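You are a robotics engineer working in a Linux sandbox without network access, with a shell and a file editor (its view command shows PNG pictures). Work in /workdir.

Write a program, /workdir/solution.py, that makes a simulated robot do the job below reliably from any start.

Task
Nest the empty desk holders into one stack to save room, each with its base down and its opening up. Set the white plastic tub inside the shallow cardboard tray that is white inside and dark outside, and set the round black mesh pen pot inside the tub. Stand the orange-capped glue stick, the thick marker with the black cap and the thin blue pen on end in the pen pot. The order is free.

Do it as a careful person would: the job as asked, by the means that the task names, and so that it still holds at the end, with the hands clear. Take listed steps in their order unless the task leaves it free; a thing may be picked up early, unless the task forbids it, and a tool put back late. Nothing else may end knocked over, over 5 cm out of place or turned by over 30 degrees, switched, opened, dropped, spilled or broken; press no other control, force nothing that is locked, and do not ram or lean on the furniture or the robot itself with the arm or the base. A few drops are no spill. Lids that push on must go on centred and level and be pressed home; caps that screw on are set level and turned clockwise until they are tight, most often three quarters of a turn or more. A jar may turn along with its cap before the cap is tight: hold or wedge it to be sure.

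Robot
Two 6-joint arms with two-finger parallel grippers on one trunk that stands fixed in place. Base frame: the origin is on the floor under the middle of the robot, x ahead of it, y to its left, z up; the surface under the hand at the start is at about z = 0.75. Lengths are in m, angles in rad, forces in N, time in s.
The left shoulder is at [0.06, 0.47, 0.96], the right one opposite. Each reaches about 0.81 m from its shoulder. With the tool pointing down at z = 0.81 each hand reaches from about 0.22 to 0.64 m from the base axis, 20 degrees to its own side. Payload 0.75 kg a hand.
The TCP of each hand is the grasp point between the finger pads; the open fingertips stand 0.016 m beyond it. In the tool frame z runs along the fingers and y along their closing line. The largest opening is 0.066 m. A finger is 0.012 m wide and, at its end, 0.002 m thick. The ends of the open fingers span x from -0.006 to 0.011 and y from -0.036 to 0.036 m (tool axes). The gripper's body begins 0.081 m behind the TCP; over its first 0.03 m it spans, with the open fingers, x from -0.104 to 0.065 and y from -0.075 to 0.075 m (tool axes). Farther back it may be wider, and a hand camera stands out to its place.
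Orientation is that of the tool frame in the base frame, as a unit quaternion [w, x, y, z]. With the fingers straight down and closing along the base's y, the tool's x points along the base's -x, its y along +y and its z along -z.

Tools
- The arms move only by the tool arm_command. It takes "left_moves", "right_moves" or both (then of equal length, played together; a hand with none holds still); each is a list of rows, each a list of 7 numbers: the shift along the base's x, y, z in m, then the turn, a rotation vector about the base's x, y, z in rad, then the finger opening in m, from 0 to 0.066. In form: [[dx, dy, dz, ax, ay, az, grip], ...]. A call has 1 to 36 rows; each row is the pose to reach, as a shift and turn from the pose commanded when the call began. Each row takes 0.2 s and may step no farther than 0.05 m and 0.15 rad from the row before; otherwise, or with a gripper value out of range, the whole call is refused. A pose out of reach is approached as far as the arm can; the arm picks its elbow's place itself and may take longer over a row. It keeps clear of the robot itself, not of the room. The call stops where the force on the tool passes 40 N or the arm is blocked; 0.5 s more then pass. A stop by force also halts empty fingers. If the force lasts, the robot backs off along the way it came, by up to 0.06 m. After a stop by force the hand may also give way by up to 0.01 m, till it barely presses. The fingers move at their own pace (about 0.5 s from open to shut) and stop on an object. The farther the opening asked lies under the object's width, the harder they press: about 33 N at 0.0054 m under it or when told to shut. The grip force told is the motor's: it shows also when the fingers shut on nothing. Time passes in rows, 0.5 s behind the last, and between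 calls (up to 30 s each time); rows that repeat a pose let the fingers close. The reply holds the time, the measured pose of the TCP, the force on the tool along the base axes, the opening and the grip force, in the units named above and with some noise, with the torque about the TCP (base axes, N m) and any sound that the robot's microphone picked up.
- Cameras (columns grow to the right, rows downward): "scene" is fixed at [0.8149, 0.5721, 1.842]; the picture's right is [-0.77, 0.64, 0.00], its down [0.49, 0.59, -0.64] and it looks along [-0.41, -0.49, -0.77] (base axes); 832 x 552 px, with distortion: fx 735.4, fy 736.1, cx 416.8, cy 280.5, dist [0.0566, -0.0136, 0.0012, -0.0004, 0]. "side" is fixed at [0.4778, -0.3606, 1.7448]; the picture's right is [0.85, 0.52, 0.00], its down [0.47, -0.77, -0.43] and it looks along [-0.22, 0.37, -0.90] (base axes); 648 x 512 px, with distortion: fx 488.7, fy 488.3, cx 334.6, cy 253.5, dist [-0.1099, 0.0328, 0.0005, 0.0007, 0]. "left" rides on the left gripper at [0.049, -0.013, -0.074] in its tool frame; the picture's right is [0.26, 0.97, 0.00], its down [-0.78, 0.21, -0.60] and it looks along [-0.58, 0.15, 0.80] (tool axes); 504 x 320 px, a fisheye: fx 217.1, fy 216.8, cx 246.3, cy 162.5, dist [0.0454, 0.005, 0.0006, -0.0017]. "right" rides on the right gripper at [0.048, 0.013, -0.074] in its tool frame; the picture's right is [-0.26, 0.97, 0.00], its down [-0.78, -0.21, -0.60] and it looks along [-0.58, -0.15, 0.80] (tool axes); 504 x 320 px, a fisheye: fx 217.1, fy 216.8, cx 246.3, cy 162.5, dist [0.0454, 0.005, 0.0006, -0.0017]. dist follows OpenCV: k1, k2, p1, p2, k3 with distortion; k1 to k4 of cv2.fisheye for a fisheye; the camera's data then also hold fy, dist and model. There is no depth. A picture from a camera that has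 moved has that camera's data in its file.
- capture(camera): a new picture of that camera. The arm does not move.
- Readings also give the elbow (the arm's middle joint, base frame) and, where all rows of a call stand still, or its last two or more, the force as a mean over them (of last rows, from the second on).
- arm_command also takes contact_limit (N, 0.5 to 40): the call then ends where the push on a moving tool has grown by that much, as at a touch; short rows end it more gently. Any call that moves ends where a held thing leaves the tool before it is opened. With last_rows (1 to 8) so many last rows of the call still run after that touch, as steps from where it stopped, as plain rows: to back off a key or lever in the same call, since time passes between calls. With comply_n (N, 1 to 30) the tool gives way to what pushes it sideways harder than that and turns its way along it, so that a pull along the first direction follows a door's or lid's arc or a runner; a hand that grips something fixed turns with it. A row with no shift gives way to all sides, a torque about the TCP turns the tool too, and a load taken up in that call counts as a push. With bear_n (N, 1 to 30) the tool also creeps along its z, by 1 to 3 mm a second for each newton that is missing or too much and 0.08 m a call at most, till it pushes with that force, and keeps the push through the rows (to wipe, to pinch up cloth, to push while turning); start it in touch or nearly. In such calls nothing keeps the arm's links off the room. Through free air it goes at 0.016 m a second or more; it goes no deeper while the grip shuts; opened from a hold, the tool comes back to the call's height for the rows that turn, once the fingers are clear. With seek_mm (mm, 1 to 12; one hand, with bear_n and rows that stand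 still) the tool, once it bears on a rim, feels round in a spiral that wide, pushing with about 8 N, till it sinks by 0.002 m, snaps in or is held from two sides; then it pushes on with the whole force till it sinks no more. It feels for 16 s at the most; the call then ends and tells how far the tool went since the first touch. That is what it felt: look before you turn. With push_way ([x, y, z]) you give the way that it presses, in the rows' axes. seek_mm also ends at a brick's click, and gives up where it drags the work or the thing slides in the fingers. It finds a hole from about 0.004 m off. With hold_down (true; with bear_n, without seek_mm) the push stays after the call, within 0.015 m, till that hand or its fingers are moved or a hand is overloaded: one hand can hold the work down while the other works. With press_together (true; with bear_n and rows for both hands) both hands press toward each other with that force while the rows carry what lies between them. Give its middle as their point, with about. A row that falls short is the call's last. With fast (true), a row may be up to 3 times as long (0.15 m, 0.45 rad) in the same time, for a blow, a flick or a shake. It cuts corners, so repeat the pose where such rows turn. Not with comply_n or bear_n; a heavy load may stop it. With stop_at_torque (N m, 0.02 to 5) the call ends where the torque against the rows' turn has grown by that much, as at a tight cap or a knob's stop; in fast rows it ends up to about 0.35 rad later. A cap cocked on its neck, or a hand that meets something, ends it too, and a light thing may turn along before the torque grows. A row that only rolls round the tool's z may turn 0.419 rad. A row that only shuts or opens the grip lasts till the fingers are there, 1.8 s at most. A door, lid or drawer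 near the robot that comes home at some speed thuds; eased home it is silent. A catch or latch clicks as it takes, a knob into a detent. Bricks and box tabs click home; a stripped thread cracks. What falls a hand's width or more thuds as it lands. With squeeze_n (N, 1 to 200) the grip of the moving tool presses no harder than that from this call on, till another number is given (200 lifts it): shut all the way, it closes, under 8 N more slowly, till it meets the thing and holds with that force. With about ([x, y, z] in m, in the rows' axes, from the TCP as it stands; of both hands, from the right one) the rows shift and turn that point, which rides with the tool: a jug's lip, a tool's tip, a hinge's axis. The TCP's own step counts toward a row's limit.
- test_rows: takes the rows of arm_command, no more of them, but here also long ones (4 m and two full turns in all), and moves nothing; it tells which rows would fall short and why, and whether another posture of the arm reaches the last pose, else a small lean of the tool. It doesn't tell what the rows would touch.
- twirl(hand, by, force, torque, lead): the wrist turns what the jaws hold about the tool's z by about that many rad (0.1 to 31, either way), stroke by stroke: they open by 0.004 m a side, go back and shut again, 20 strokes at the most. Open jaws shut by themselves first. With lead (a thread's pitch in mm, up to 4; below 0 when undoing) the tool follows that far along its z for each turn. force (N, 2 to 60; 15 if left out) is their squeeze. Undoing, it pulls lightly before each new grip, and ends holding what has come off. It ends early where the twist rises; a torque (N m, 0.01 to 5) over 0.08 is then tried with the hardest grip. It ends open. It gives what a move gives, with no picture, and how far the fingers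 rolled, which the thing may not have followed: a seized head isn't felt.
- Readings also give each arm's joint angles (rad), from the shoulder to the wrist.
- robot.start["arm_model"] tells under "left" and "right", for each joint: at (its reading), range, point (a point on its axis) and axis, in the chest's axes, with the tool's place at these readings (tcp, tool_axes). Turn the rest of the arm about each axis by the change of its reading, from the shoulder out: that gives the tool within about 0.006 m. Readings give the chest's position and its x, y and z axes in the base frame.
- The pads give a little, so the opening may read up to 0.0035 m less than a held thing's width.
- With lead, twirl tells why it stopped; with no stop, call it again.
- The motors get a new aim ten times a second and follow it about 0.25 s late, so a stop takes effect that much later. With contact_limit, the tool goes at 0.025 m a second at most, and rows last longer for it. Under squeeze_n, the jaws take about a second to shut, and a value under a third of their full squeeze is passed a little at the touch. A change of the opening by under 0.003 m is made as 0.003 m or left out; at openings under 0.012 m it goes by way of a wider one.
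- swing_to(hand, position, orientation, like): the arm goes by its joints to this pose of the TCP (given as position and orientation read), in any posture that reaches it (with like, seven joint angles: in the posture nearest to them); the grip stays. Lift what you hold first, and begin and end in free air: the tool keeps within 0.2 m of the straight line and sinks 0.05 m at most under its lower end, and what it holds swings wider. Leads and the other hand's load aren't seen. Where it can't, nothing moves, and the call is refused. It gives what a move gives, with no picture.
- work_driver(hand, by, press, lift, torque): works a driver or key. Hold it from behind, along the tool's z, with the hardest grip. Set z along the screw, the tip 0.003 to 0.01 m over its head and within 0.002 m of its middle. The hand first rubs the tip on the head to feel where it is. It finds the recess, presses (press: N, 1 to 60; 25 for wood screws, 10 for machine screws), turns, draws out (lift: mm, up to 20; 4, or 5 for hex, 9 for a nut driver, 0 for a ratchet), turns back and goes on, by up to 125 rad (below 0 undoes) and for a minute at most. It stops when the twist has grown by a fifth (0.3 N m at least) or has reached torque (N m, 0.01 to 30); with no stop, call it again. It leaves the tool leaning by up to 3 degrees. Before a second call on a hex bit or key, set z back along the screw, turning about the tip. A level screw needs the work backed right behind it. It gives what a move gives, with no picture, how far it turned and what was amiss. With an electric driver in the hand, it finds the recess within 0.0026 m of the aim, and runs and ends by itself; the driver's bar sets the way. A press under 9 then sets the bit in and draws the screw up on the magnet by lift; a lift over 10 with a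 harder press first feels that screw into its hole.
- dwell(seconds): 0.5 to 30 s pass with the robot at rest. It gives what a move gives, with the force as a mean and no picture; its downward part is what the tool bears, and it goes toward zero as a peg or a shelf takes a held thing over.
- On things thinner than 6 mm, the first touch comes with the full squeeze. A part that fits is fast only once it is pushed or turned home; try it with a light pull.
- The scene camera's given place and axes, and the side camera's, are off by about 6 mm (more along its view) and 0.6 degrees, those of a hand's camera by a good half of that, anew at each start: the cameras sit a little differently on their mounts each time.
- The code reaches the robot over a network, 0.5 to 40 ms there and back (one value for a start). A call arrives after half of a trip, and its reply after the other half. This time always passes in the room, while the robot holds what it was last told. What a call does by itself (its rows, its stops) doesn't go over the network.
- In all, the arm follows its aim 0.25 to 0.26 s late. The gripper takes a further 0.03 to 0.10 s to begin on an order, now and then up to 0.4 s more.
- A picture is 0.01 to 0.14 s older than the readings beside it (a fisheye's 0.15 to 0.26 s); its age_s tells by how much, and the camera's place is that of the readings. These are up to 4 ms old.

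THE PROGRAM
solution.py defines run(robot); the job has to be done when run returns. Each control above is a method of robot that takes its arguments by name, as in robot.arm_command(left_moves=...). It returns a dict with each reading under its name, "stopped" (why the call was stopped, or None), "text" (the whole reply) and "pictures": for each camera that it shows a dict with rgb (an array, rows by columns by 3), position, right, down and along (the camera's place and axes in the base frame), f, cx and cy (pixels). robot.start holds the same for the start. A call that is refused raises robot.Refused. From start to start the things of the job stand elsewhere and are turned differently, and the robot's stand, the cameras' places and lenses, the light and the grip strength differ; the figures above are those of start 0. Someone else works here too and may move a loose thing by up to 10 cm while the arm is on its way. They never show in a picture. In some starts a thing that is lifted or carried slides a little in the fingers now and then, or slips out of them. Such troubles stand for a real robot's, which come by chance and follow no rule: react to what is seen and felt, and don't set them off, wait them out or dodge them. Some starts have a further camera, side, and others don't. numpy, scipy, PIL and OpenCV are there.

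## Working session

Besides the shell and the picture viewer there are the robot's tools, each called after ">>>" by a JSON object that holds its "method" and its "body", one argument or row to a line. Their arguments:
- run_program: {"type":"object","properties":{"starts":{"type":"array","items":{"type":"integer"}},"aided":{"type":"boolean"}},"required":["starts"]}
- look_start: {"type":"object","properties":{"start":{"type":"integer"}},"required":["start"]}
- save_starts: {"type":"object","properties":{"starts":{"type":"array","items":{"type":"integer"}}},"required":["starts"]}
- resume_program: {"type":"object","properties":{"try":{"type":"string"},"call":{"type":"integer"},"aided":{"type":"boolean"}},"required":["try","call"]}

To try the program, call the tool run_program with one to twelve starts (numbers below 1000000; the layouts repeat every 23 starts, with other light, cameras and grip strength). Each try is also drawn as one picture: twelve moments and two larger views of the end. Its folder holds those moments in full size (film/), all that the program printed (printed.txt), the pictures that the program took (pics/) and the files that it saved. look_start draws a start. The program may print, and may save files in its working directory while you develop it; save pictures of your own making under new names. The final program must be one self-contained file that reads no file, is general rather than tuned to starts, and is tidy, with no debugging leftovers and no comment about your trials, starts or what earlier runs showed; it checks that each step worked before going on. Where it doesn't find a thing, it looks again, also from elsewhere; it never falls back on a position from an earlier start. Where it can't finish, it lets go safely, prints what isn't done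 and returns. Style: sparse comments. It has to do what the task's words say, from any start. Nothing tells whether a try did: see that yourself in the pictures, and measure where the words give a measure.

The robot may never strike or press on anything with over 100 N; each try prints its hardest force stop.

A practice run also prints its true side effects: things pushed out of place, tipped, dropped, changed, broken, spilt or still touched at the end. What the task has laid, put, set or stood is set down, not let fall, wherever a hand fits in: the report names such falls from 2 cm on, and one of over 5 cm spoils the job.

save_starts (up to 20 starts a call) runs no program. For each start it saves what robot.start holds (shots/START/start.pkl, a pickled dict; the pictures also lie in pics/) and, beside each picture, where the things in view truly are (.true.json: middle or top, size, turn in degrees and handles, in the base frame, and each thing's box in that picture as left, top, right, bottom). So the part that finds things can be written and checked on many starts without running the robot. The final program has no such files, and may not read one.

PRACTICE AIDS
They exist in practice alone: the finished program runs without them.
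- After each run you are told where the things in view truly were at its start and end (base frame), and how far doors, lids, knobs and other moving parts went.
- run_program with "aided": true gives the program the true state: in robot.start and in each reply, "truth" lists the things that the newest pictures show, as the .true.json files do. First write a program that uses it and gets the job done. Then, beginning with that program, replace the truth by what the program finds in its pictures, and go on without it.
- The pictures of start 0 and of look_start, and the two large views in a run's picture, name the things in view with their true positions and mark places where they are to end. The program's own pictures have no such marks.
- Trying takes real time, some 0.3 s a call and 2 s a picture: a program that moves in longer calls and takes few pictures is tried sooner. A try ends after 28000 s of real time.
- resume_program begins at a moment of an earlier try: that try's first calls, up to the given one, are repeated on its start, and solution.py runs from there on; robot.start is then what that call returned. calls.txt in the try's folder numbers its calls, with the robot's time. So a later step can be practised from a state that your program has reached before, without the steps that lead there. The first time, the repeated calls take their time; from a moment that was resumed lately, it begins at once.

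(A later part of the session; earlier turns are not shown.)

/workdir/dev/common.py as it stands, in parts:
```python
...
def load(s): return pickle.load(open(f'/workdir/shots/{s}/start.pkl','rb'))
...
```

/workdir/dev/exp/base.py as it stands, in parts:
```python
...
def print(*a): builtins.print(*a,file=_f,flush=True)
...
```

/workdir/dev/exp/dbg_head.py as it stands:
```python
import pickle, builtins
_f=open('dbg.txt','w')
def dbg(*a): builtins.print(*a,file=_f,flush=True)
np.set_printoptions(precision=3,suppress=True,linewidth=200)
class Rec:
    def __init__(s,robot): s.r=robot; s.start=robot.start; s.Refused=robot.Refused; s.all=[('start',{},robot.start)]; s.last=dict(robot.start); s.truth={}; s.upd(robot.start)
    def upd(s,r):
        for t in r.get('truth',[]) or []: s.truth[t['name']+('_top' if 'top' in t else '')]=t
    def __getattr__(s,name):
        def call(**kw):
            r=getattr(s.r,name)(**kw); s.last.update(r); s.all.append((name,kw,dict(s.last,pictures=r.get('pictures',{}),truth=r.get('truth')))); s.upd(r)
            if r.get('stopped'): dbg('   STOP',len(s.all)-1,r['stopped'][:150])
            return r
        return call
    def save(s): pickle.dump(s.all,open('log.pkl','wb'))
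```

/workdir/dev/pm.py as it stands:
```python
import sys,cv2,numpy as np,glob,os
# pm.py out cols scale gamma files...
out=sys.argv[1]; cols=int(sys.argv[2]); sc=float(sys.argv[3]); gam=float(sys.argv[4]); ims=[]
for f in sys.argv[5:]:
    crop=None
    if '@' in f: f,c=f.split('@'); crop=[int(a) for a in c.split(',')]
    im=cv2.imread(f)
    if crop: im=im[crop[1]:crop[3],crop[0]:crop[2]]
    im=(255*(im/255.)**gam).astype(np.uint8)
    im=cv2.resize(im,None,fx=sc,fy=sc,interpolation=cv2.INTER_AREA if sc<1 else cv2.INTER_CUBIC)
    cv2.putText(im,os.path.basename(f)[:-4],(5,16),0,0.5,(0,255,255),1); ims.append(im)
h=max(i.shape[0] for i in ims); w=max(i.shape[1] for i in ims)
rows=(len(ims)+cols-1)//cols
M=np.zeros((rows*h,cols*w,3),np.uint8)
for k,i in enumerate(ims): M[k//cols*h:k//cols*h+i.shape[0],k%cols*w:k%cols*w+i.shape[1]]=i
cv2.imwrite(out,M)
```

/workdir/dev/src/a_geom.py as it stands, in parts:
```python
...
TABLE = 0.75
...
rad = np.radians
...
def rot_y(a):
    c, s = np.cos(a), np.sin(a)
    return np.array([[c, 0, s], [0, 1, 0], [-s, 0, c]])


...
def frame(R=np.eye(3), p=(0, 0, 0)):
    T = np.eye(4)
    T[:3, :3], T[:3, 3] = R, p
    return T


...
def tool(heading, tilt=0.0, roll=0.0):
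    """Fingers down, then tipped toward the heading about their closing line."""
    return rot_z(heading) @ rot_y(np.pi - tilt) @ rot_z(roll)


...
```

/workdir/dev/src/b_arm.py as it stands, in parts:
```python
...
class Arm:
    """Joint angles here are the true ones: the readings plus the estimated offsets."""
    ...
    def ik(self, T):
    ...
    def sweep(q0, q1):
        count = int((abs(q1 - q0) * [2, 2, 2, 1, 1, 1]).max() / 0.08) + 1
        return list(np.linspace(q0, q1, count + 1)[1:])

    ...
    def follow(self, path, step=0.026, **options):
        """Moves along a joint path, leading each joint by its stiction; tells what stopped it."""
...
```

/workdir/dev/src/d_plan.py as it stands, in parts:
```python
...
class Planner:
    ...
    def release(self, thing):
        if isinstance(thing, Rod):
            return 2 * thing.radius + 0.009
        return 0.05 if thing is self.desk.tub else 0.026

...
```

View /workdir/runs/007_start7/film.png

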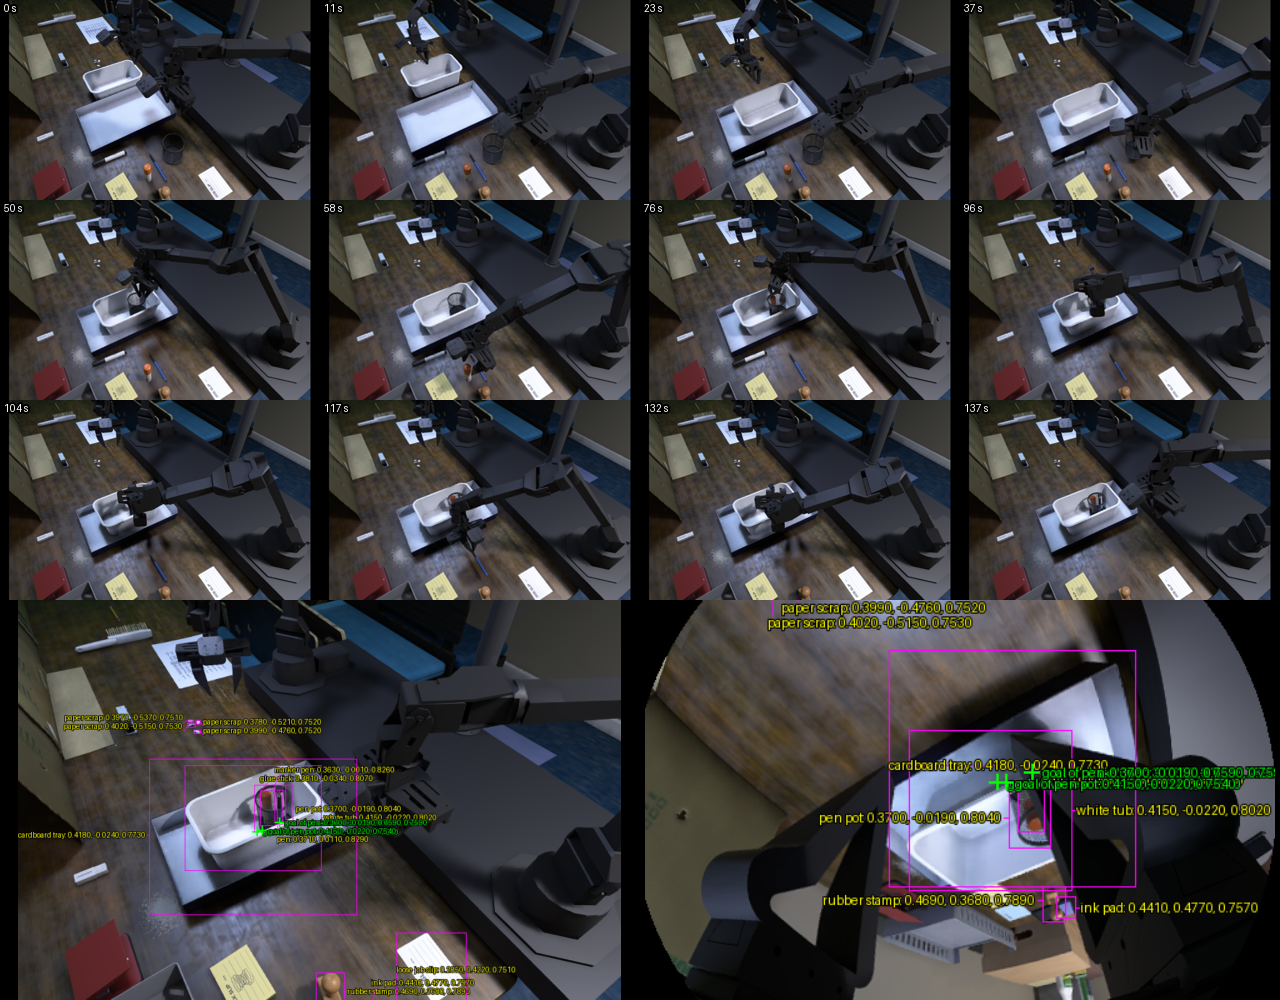

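```bash
cd /workdir && sed -e "s/'size': [^]]*], //" -e "s/'//g" runs/007_start7/dbg.txt | grep -v STOP | cut -c1-150; ls runs/007_start7/pics | grep png | tr '\n' ' '
```

```text
    1 park     err [ 0.9 -0.7 -2.8] [ 0.2  0.4 -0.1] F [3.7, -1.7, 6.9] w 0.066 0.1
white tub 0.14372100231218415 h   89 t 19 camlow
    2 hover    err [ 0.1  1.2 -0.7] [ 0.2 -0.1  0. ] F [3.3, 0.7, 7.0] w 0.0461 0.0
      truth {centre: [0.392, -0.231, 0.8], yaw: 179.0, tilt: 0, foot_top_z: [0.75, 0.85]}
    4 near     err [ 0.3  0.8 -1.3] [ 0.2  0.1 -0. ] F [4.5, -1.6, 7.2] w 0.0461 0.0
    5 at       err [-0.7  0.8 -1.6] [0.2 0.1 0.2] F [3.5, 0.1, 8.3] w 0.0461 0.1
    6 shut     err [-1.2  0.7 -3.2] [-0.1  0.   0.1] F [-5.1, -1.0, 1.4] w 0.006 20.2
    7 lift     err [-1.  -1.2 -2.5] [-0.3  0.7  0.3] F [1.5, 1.4, -10.1] w 0.006 20.0
      truth {centre: [0.392, -0.229, 0.841], yaw: 179.0, tilt: 0, foot_top_z: [0.791, 0.892]}
  seat 0.2611352891317749 h   89 t 19 camhi  [ 0.418 -0.028  0.751]
   10 above    err [ 1.  -3.   4.3] [-0.2 -0.1  0.2] F [-11.4, -9.7, -1.0] w 0.006 20.2
      truth {centre: [0.416, -0.027, 0.886], yaw: 179.0, tilt: 1, foot_top_z: [0.835, 0.938]}
      expect [ 0.419 -0.031  0.835]
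   14 low      err [-1.   2.  -1.3] [-0.1  0.1  0.7] F [3.9, 2.7, 6.0] w 0.006 20.0
   15 touch    err [-1.   1.4 11. ] [ 0.2 -0.   0.3] F [5.0, 3.9, 2.3] w 0.006 20.0
      truth {centre: [0.415, -0.022, 0.802], yaw: 180.0, tilt: 0, foot_top_z: [0.752, 0.852]}
      expect [ 0.416 -0.026  0.75 ]
   18 up       err [-1.  -1.3 -5.1] [-0.5  0.8 -0. ] F [-2.1, 1.0, -10.7] w 0.0502 0.0
      truth {centre: [0.415, -0.022, 0.802], yaw: 180.0, tilt: 0, foot_top_z: [0.752, 0.852]}
   23 park     err [0.3 0.2 1.1] [0.4 0.4 0.2] F [15.2, 10.6, 4.7] w 0.0502 0.0
pen pot 0.8571988512797698 h  -31 t 12 camlow
   24 hover    err [-0.2 -0.7  3.3] [-0.4 -0.4 -0.4] F [2.4, 0.1, 7.7] w 0.0461 0.0
      truth {centre: [0.356, 0.249, 0.799], yaw: -8.0, tilt: 0, foot_top_z: [0.75, 0.848]}
   26 near     err [ 0.8 -0.6 -0.2] [-0.   0.2 -0.3] F [1.8, -2.3, 7.0] w 0.0461 0.1
   27 at       err [ 0.8  0.7 -1.1] [0.4 0.1 0.3] F [2.8, 0.1, 7.0] w 0.0461 0.1
   28 shut     err [ 0.7  0.3 -1.4] [ 0.3 -0.   0.3] F [6.6, -3.1, 9.9] w 0.0024 20.3
   29 lift     err [-2.2  1.9 -6. ] [0.3 0.8 0.5] F [-1.2, -1.1, -12.2] w 0.0026 20.4
      truth {centre: [0.349, 0.254, 0.835], yaw: -16.0, tilt: 1, foot_top_z: [0.785, 0.886]}
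  seat 1.0394709227943113 h    9 t 12 camlow [ 0.37  -0.022  0.755]
   32 above    err [ 1.  -0.7  3.7] [ 0.  -0.4  0.2] F [-14.5, 24.6, -7.1] w 0.0026 19.9
      truth {centre: [0.369, -0.02, 0.923], yaw: 22.0, tilt: 1, foot_top_z: [0.873, 0.973]}
      expect [ 0.372 -0.023  0.877]
   36 low      err [1.8 0.5 4.6] [ 0.1 -0.5  0. ] F [2.4, -4.2, 4.4] w 0.0026 20.0
   37 touch    err [ 2.3 -0.5 15.1] [-0.2 -0.6  0. ] F [0.3, 0.8, 1.3] w 0.0026 20.3
      truth {centre: [0.369, -0.019, 0.804], yaw: 21.0, tilt: 1, foot_top_z: [0.754, 0.854]}
      expect [ 0.373 -0.023  0.758]
   40 up       err [-1.6  0.6 -8.5] [ 0.7  0.6 -0.2] F [-0.8, 1.8, -10.1] w 0.0265 0.1
      truth {centre: [0.37, -0.019, 0.804], yaw: 21.0, tilt: 0, foot_top_z: [0.755, 0.853]}
glue stick 3.967854325076 h    0 t 24 camlow
   45 hover    err [ 0.3 -1.1  2.4] [-0.4  0.4 -0.1] F [15.7, -9.7, -2.6] w 0.0554 0.0
      truth {centre: [0.485, 0.279, 0.798], yaw: -54.0, tilt: 0, foot_top_z: [0.75, 0.847]}
   47 near     err [-0.5  0.1  6.1] [-0.7 -0.5 -0.2] F [3.5, -1.9, 6.6] w 0.0554 0.1
   48 at       err [-1.2 -0.3 -2.1] [-0.1  0.  -0. ] F [-4.0, 2.8, 5.1] w 0.0554 0.0
   49 shut     err [-0.6  0.  -1.7] [ 0.1 -0.2  0. ] F [-2.2, 0.9, 4.2] w 0.0238 20.3
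   50 lift     err [-4.9  1.8 -8.5] [ 0.6  1.  -0.2] F [-2.0, 0.4, -11.5] w 0.0238 20.1
      truth {centre: [0.481, 0.283, 0.833], yaw: -54.0, tilt: 1, foot_top_z: [0.784, 0.881]}
  seat 3.2169884114050835 h  -43 t 24 camlow [ 0.379 -0.028  0.805]
   53 above    err [0.9 0.3 7.9] [-0.9 -0.1  0. ] F [-13.2, 21.1, -6.1] w 0.0236 20.0
      truth {centre: [0.383, -0.032, 0.931], yaw: -97.0, tilt: 2, foot_top_z: [0.882, 0.98]}
      expect [ 0.38  -0.029  0.931]
   57 low      err [-0.2 -0.7 -0.6] [-0.2  0.3 -0.1] F [2.9, -3.9, 5.4] w 0.0236 19.5
   58 touch    err [ 0.4 -3.5 14.8] [-0.7 -0.2 -0.5] F [-0.5, 3.3, -1.1] w 0.0236 20.5
      truth {centre: [0.382, -0.034, 0.807], yaw: -97.0, tilt: 2, foot_top_z: [0.759, 0.856]}
      expect [ 0.38  -0.032  0.808]
   61 up       err [-0.   1.3 -7.7] [ 0.7  0.5 -0. ] F [-1.9, 2.0, -9.3] w 0.0337 0.1
      truth {centre: [0.381, -0.034, 0.807], yaw: -97.0, tilt: 0, foot_top_z: [0.759, 0.856]}
marker 2.1623741746808856 h  -23 t 29 camlow
   66 hover    err [3.  1.2 9.3] [-0.3 -1.2  0.3] F [3.2, -3.1, 6.3] w 0.0396 0.0
      truth {centre: [0.574, 0.131, 0.759], yaw: -7.0, tilt: 0, foot_top_z: [0.75, 0.768]}
   68 near     err [-1.3 -0.9  0.8] [-0.2  0.1 -0.1] F [-10.1, 8.5, 5.8] w 0.0396 0.1
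   69 touch    err [-0.6  0.5 16.4] [-0.1 -0.1 -0.3] F [-2.7, 2.5, -0.1] w 0.0398 0.2
   70 shut     err [-0.7 -1.5  4.7] [-0.1 -0.2 -0.2] F [-0.3, 1.5, 0.7] w 0.0156 20.5
   71 lift     err [-2.1  1.2 -9.4] [0.7 1.  0.4] F [-0.7, -0.5, -9.7] w 0.0155 19.3
      truth {centre: [0.573, 0.135, 0.785], yaw: -7.0, tilt: 3, foot_top_z: [0.775, 0.795]}
  seat 0.7036741641116597 h -118 t 62 camhi  [ 0.357 -0.006  0.825]
   74 above    err [ 3.4 -0.3  0.2] [1.  0.1 0.5] F [19.8, -13.5, -2.4] w 0.0156 19.9
      truth {centre: [0.367, -0.002, 0.933], yaw: 62.0, tilt: 88, foot_top_z: [0.865, 1.001]}
      expect [ 0.361 -0.006  0.942]
   78 low      err [-0.9 -0.7 10.2] [-0.1 -0.7 -0.1] F [3.7, -1.8, 4.1] w 0.0156 20.3
   79 touch    err [-2.1 -1.1 24. ] [-0.6 -0.   0.3] F [5.4, -3.4, -0.4] w 0.0156 19.9
      truth {centre: [0.362, -0.002, 0.826], yaw: 30.0, tilt: 89, foot_top_z: [0.759, 0.894]}
      expect [ 0.355 -0.008  0.837]
   82 up       err [-0.6  1.6 -6. ] [ 0.6  1.3 -0. ] F [-2.3, 0.7, -9.0] w 0.0265 0.0
      truth {centre: [0.363, -0.001, 0.826], yaw: 152.0, tilt: 90, foot_top_z: [0.759, 0.894]}
blue pen 2.936666176261035 h   89 t 21 camlow
   87 hover    err [-2.1  0.1  7.4] [-0.4  0.2 -0.3] F [3.9, -2.8, 6.0] w 0.0326 0.1
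      truth {centre: [0.432, 0.259, 0.755], yaw: -91.0, tilt: 0, foot_top_z: [0.75, 0.76]}
   89 near     err [-2.6  2.8 -1.6] [ 0.3  0.2 -0.1] F [-2.4, 2.8, 5.0] w 0.0326 0.0
   90 touch    err [-3.5  3.6 18.3] [ 0.6  0.5 -0.1] F [3.3, -3.1, -2.0] w 0.0326 0.0
   91 shut     err [-4.3  4.3  5.7] [ 0.7  0.6 -0. ] F [10.7, -10.0, 0.3] w 0.0077 19.9
   92 lift     err [-1.4  1.  -3. ] [ 0.5  0.5 -0.1] F [-2.1, 1.4, -9.3] w 0.0077 19.8
      truth {centre: [0.426, 0.257, 0.786], yaw: -92.0, tilt: 4, foot_top_z: [0.78, 0.792]}
  seat 1.8624094454487297 h -118 t 68 camhi  [0.38  0.004 0.828]
   95 above    err [ 1.4 -0.2 10.2] [-0.3 -0.5  0.7] F [-11.0, 6.9, 0.4] w 0.0077 20.1
      truth {centre: [0.379, 0.01, 0.952], yaw: 164.0, tilt: 90, foot_top_z: [0.881, 1.023]}
      expect [0.382 0.004 0.956]
   99 low      err [-0.3 -0.7 -0.8] [ 0.1  0.1 -0.3] F [4.3, -1.8, 5.1] w 0.0077 19.7
  100 touch    err [ 0.4 -2.  18.2] [-0.3  0.7  0.2] F [5.0, -2.8, -0.3] w 0.0078 20.2
      truth {centre: [0.376, 0.01, 0.83], yaw: -155.0, tilt: 89, foot_top_z: [0.759, 0.901]}
      expect [0.379 0.002 0.834]
  103 up       err [-1.6 -1.1 -5.3] [ 0.5  0.7 -0. ] F [-2.1, 0.7, -9.3] w 0.0197 0.0
      truth {centre: [0.371, 0.011, 0.829], yaw: 174.0, tilt: 89, foot_top_z: [0.758, 0.901]}
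  108 park     err [-0.5 -0.1  3.6] [-0.2  0.6 -0. ] F [14.3, -8.1, 6.4] w 0.0197 0.1
      truth {centre: [0.371, 0.011, 0.829], yaw: 174.0, tilt: 89, foot_top_z: [0.758, 0.901]}
000_left.png 000_right.png 000_scene.png 000_side.png 004_right.png 010_right.png 011_side.png 013_left.png 014_right.png 015_side.png 019_right.png 023_left.png 024_right.png 025_side.png 026_scene.png 030_left.png 036_left.png 037_side.png 039_left.png 040_right.png 041_side.png 045_left.png 049_left.png 050_right.png 051_side.png 052_scene.png 054_left.png 060_left.png 061_side.png 064_left.png 065_right.png 066_side.png 070_left.png 073_left.png 074_right.png 075_side.png 076_scene.png 078_left.png 084_left.png 085_side.png 088_left.png 089_right.png 090_side.png 093_left.png 097_left.png 098_right.png 099_side.png 100_scene.png 103_left.png 109_left.png 110_side.png 113_left.png 114_right.png 115_side.png 118_left.png 122_left.png 123_right.png 124_side.png 125_scene.png 127_right.png 128_scene.png 
```

```bash
cd /workdir
P=runs/007_start7/pics; python3 dev/pm.py view/a.png 4 0.95 0.75 $(for n in 030 036 039 049 054 060 064 073 078 084 088 097 103 109 113 122; do echo $P/${n}_left.png; done)
```

```text
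(no output)
```

View /workdir/view/a.png

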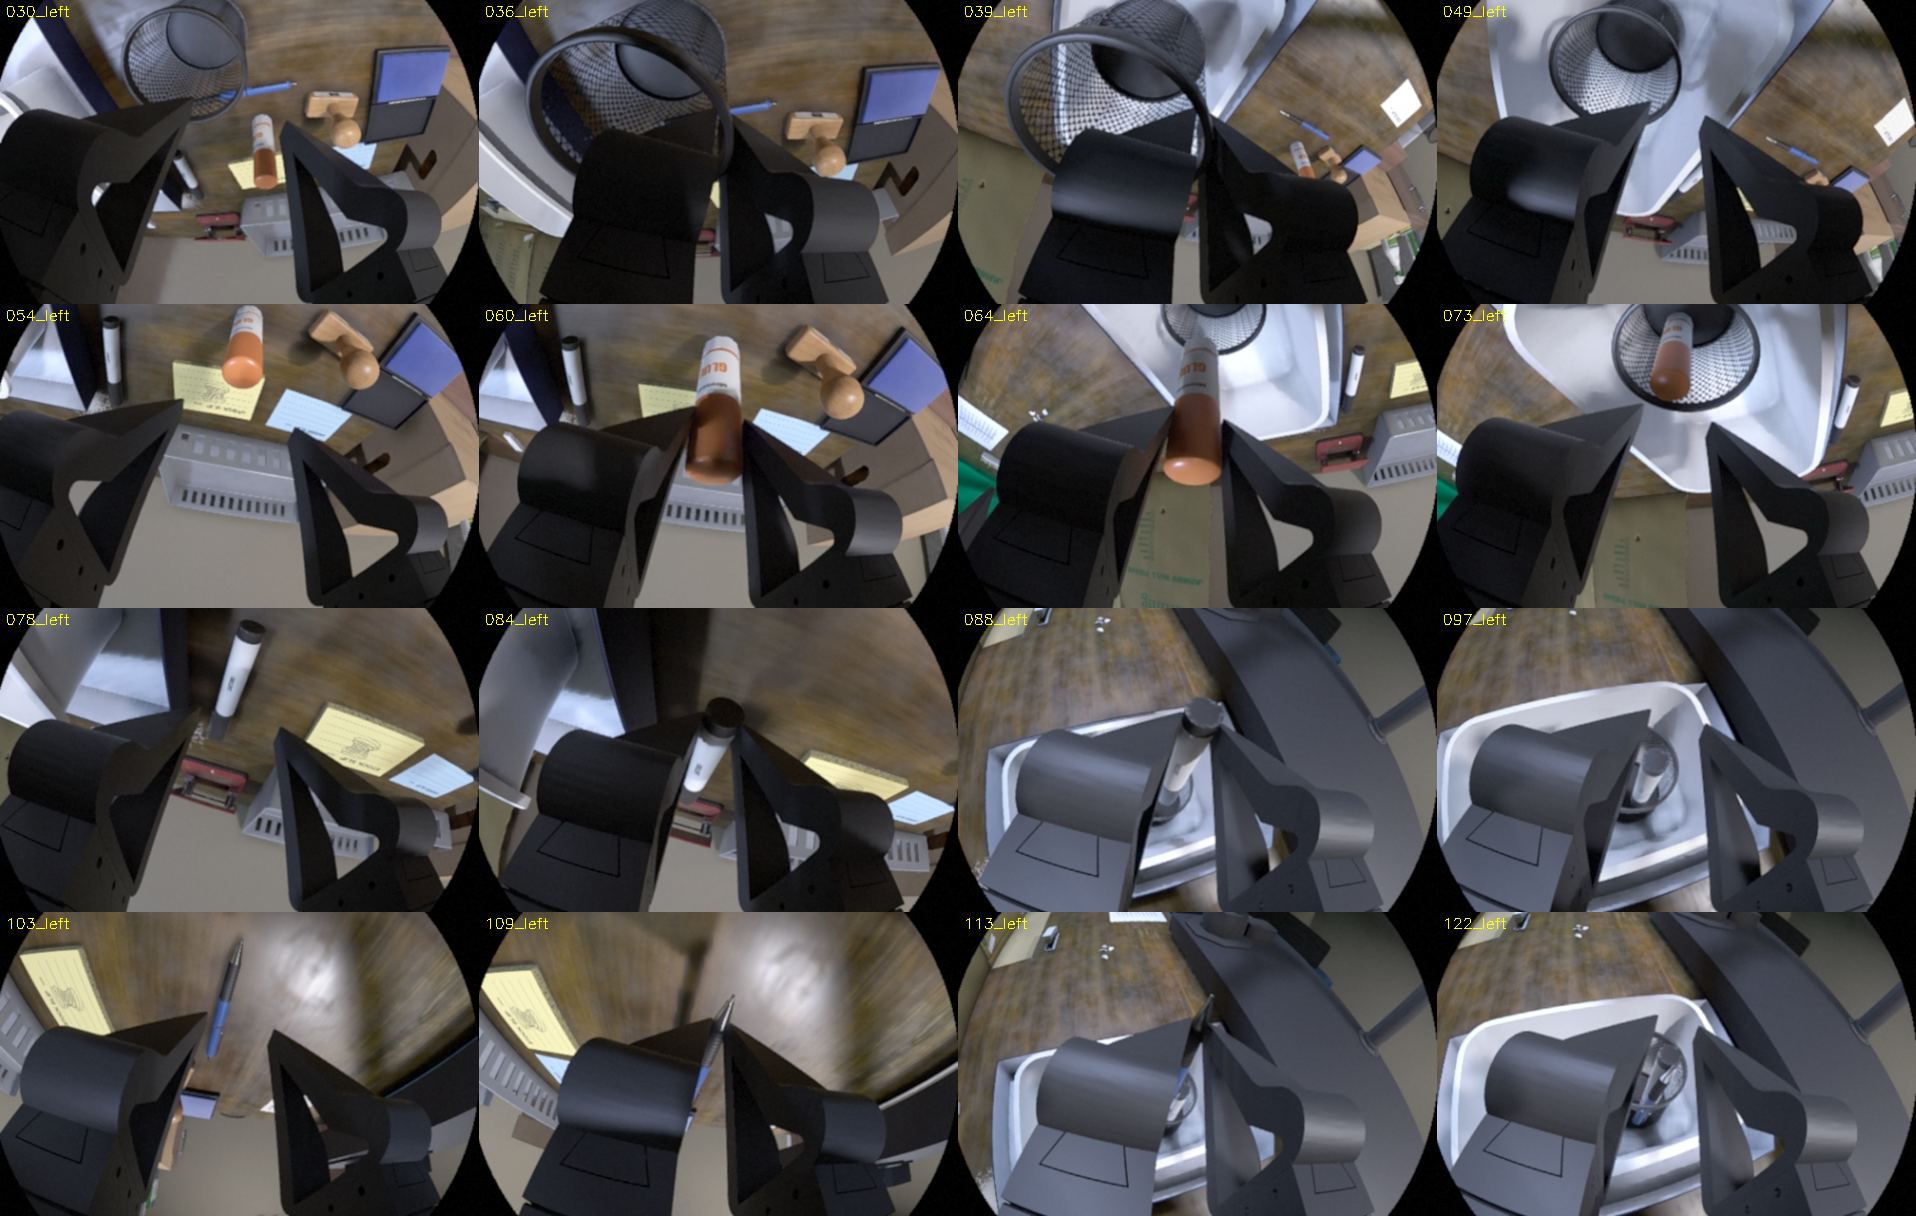

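```bash
cd /workdir
P=runs/007_start7/pics; python3 dev/pm.py view/a.png 4 3 0.8 $P/060_left.png@180,10,330,210 $P/078_left.png@180,0,330,200 $P/103_left.png@160,0,310,200 $P/030_left.png@115,0,265,200 $P/054_left.png@60,0,210,200 $P/073_left.png@180,0,330,200 $P/030_left.png@220,60,370,260 $P/109_left.png@180,60,330,260
```

```text
(no output)
```

View /workdir/view/a.png

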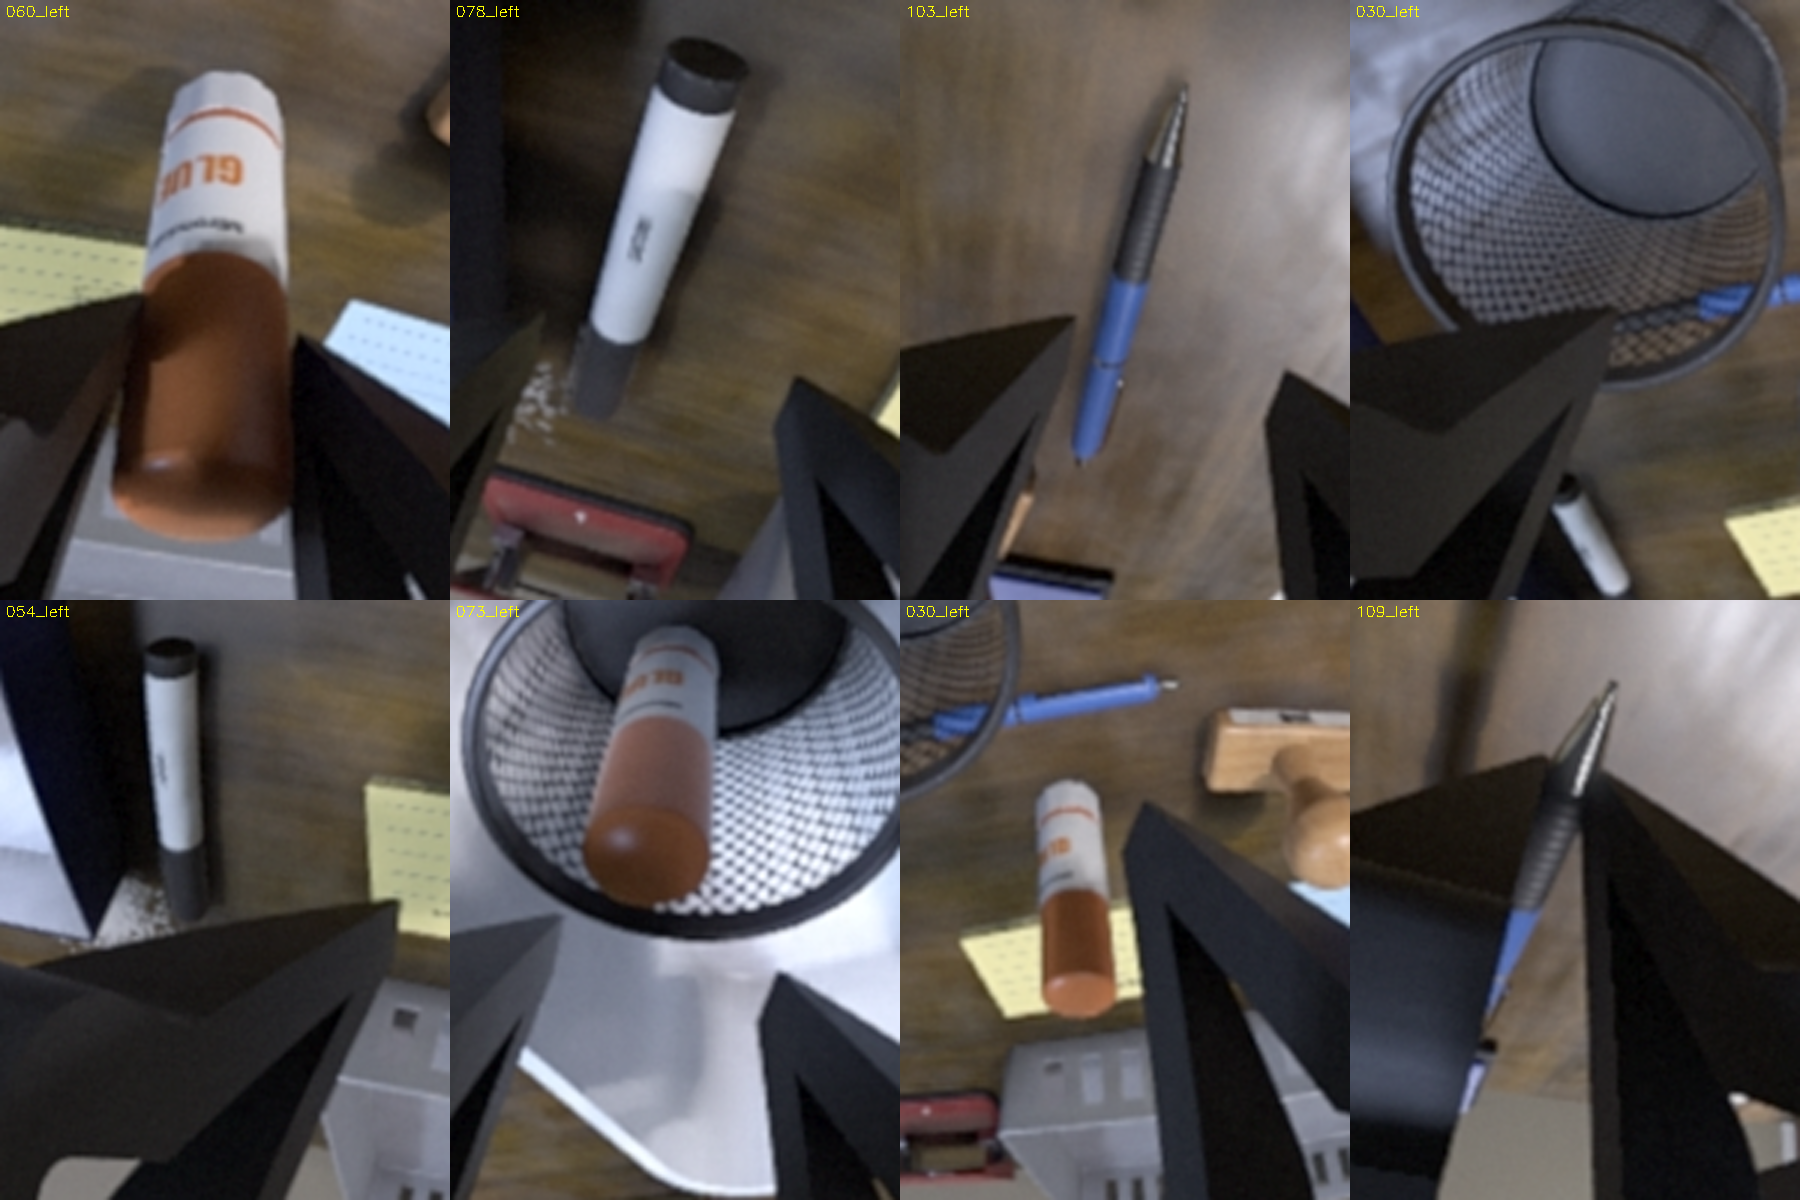

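```bash
cd /workdir/dev && cat > exp/e5.py <<'E'
def eye_pose(arm,target,heading,slant,distance,spin):
    R=tool(heading,slant,spin); sight=R[:,2]; R=R@rot_y(rad(10))
    return frame(R,np.array(target)-distance*sight-R@[.049,-.013*arm.side,-.074])
SURVEY={'right':[(.32,-.25,0,0,.42,0),(.52,-.22,0,22,.44,0),(.42,-.28,0,5,.42,80),(.43,-.05,80,25,.44,0),(.45,-.15,40,30,.42,-80)],
 'left':[(.3,.22,0,0,.38,0),(.5,.22,0,22,.38,0),(.42,.32,0,8,.36,80),(.42,.14,-40,15,.36,-50),(.42,-.08,-80,35,.46,0),(.42,.28,90,22,.34,0),(.3,.24,180,22,.32,180),(.52,.14,-30,30,.38,150)]}
def run(robot):
    robot=Rec(robot)
    try:
        arms={n:Arm(robot,n) for n in('left','right')}
        def park(a): a.follow(a.sweep(a.q,a.ik(frame(tool(0),[.3,.52*a.side,1.08]))),.03)
        park(arms['left'])
        for n in('right','left'):
            a=arms[n]
            for x,y,h,s,d,sp in SURVEY[n]:
                T=eye_pose(a,(x,y,TABLE),rad(h),rad(s),d,rad(sp)); a.follow(a.sweep(a.q,a.ik(T)),.03); robot.capture(camera=n)
            if n=='right': park(a)
    finally: robot.save()
E
cat src/a_geom.py src/b_arm.py exp/dbg_head.py exp/e5.py > ../solution.py; python3 - <<'E'
import pickle
exec(open('/workdir/solution.py').read().replace("open('dbg.txt','w')","None"))
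class Rb: start=pickle.load(open('/workdir/shots/0/start.pkl','rb'))
for n in SURVEY:
    a=Arm(Rb,n); print(a.ik(frame(tool(0),[.3,.52*a.side,1.08])))
    for x,y,h,s,d,sp in SURVEY[n]:
        T=eye_pose(a,(x,y,TABLE),rad(h),rad(s),d,rad(sp)); print(n,T[:3,3],a.ik(T))
E
```

```text
[-0.205 -0.376  1.884  0.     1.633 -0.205]
right [ 0.355 -0.263  1.089] [0.56  0.106 1.353 0.096 1.829 0.578]
right [ 0.418 -0.233  1.096] [ 0.642  0.131  1.301 -0.125  1.541  0.635]
right [ 0.384 -0.317  1.087] [ 0.363 -0.082  1.589  0.141  1.521  1.753]
right [ 0.422 -0.17   1.09 ] [ 0.615  0.264  1.143  0.183  1.547 -0.769]
right [ 0.312 -0.223  1.053] [ 0.931 -0.302  2.001 -0.327  1.022 -1.006]
[ 0.205 -0.376  1.884 -0.     1.633  0.205]
left [0.335 0.233 1.049] [-0.653  0.102  1.492 -0.106  1.686 -0.657]
left [0.421 0.233 1.04 ] [-0.638  0.129  1.49   0.127  1.356 -0.655]
left [0.4   0.287 1.029] [-0.597  0.09   1.578  0.204  1.483  0.768]
left [0.397 0.206 1.022] [-0.597  0.144  1.528 -0.152  1.338 -0.728]
left [0.4   0.108 1.08 ] [-0.709  0.241  1.248 -0.281  1.316  0.712]
left [0.407 0.216 1.003] [-0.706  0.341  1.311  0.159  1.626 -2.278]
left [0.422 0.253 0.958] [-0.434  0.602  1.122 -0.24   1.924 -0.459]
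left [0.358 0.2   0.997] [-0.887 -0.165  2.125  0.535  0.635  1.884]
```

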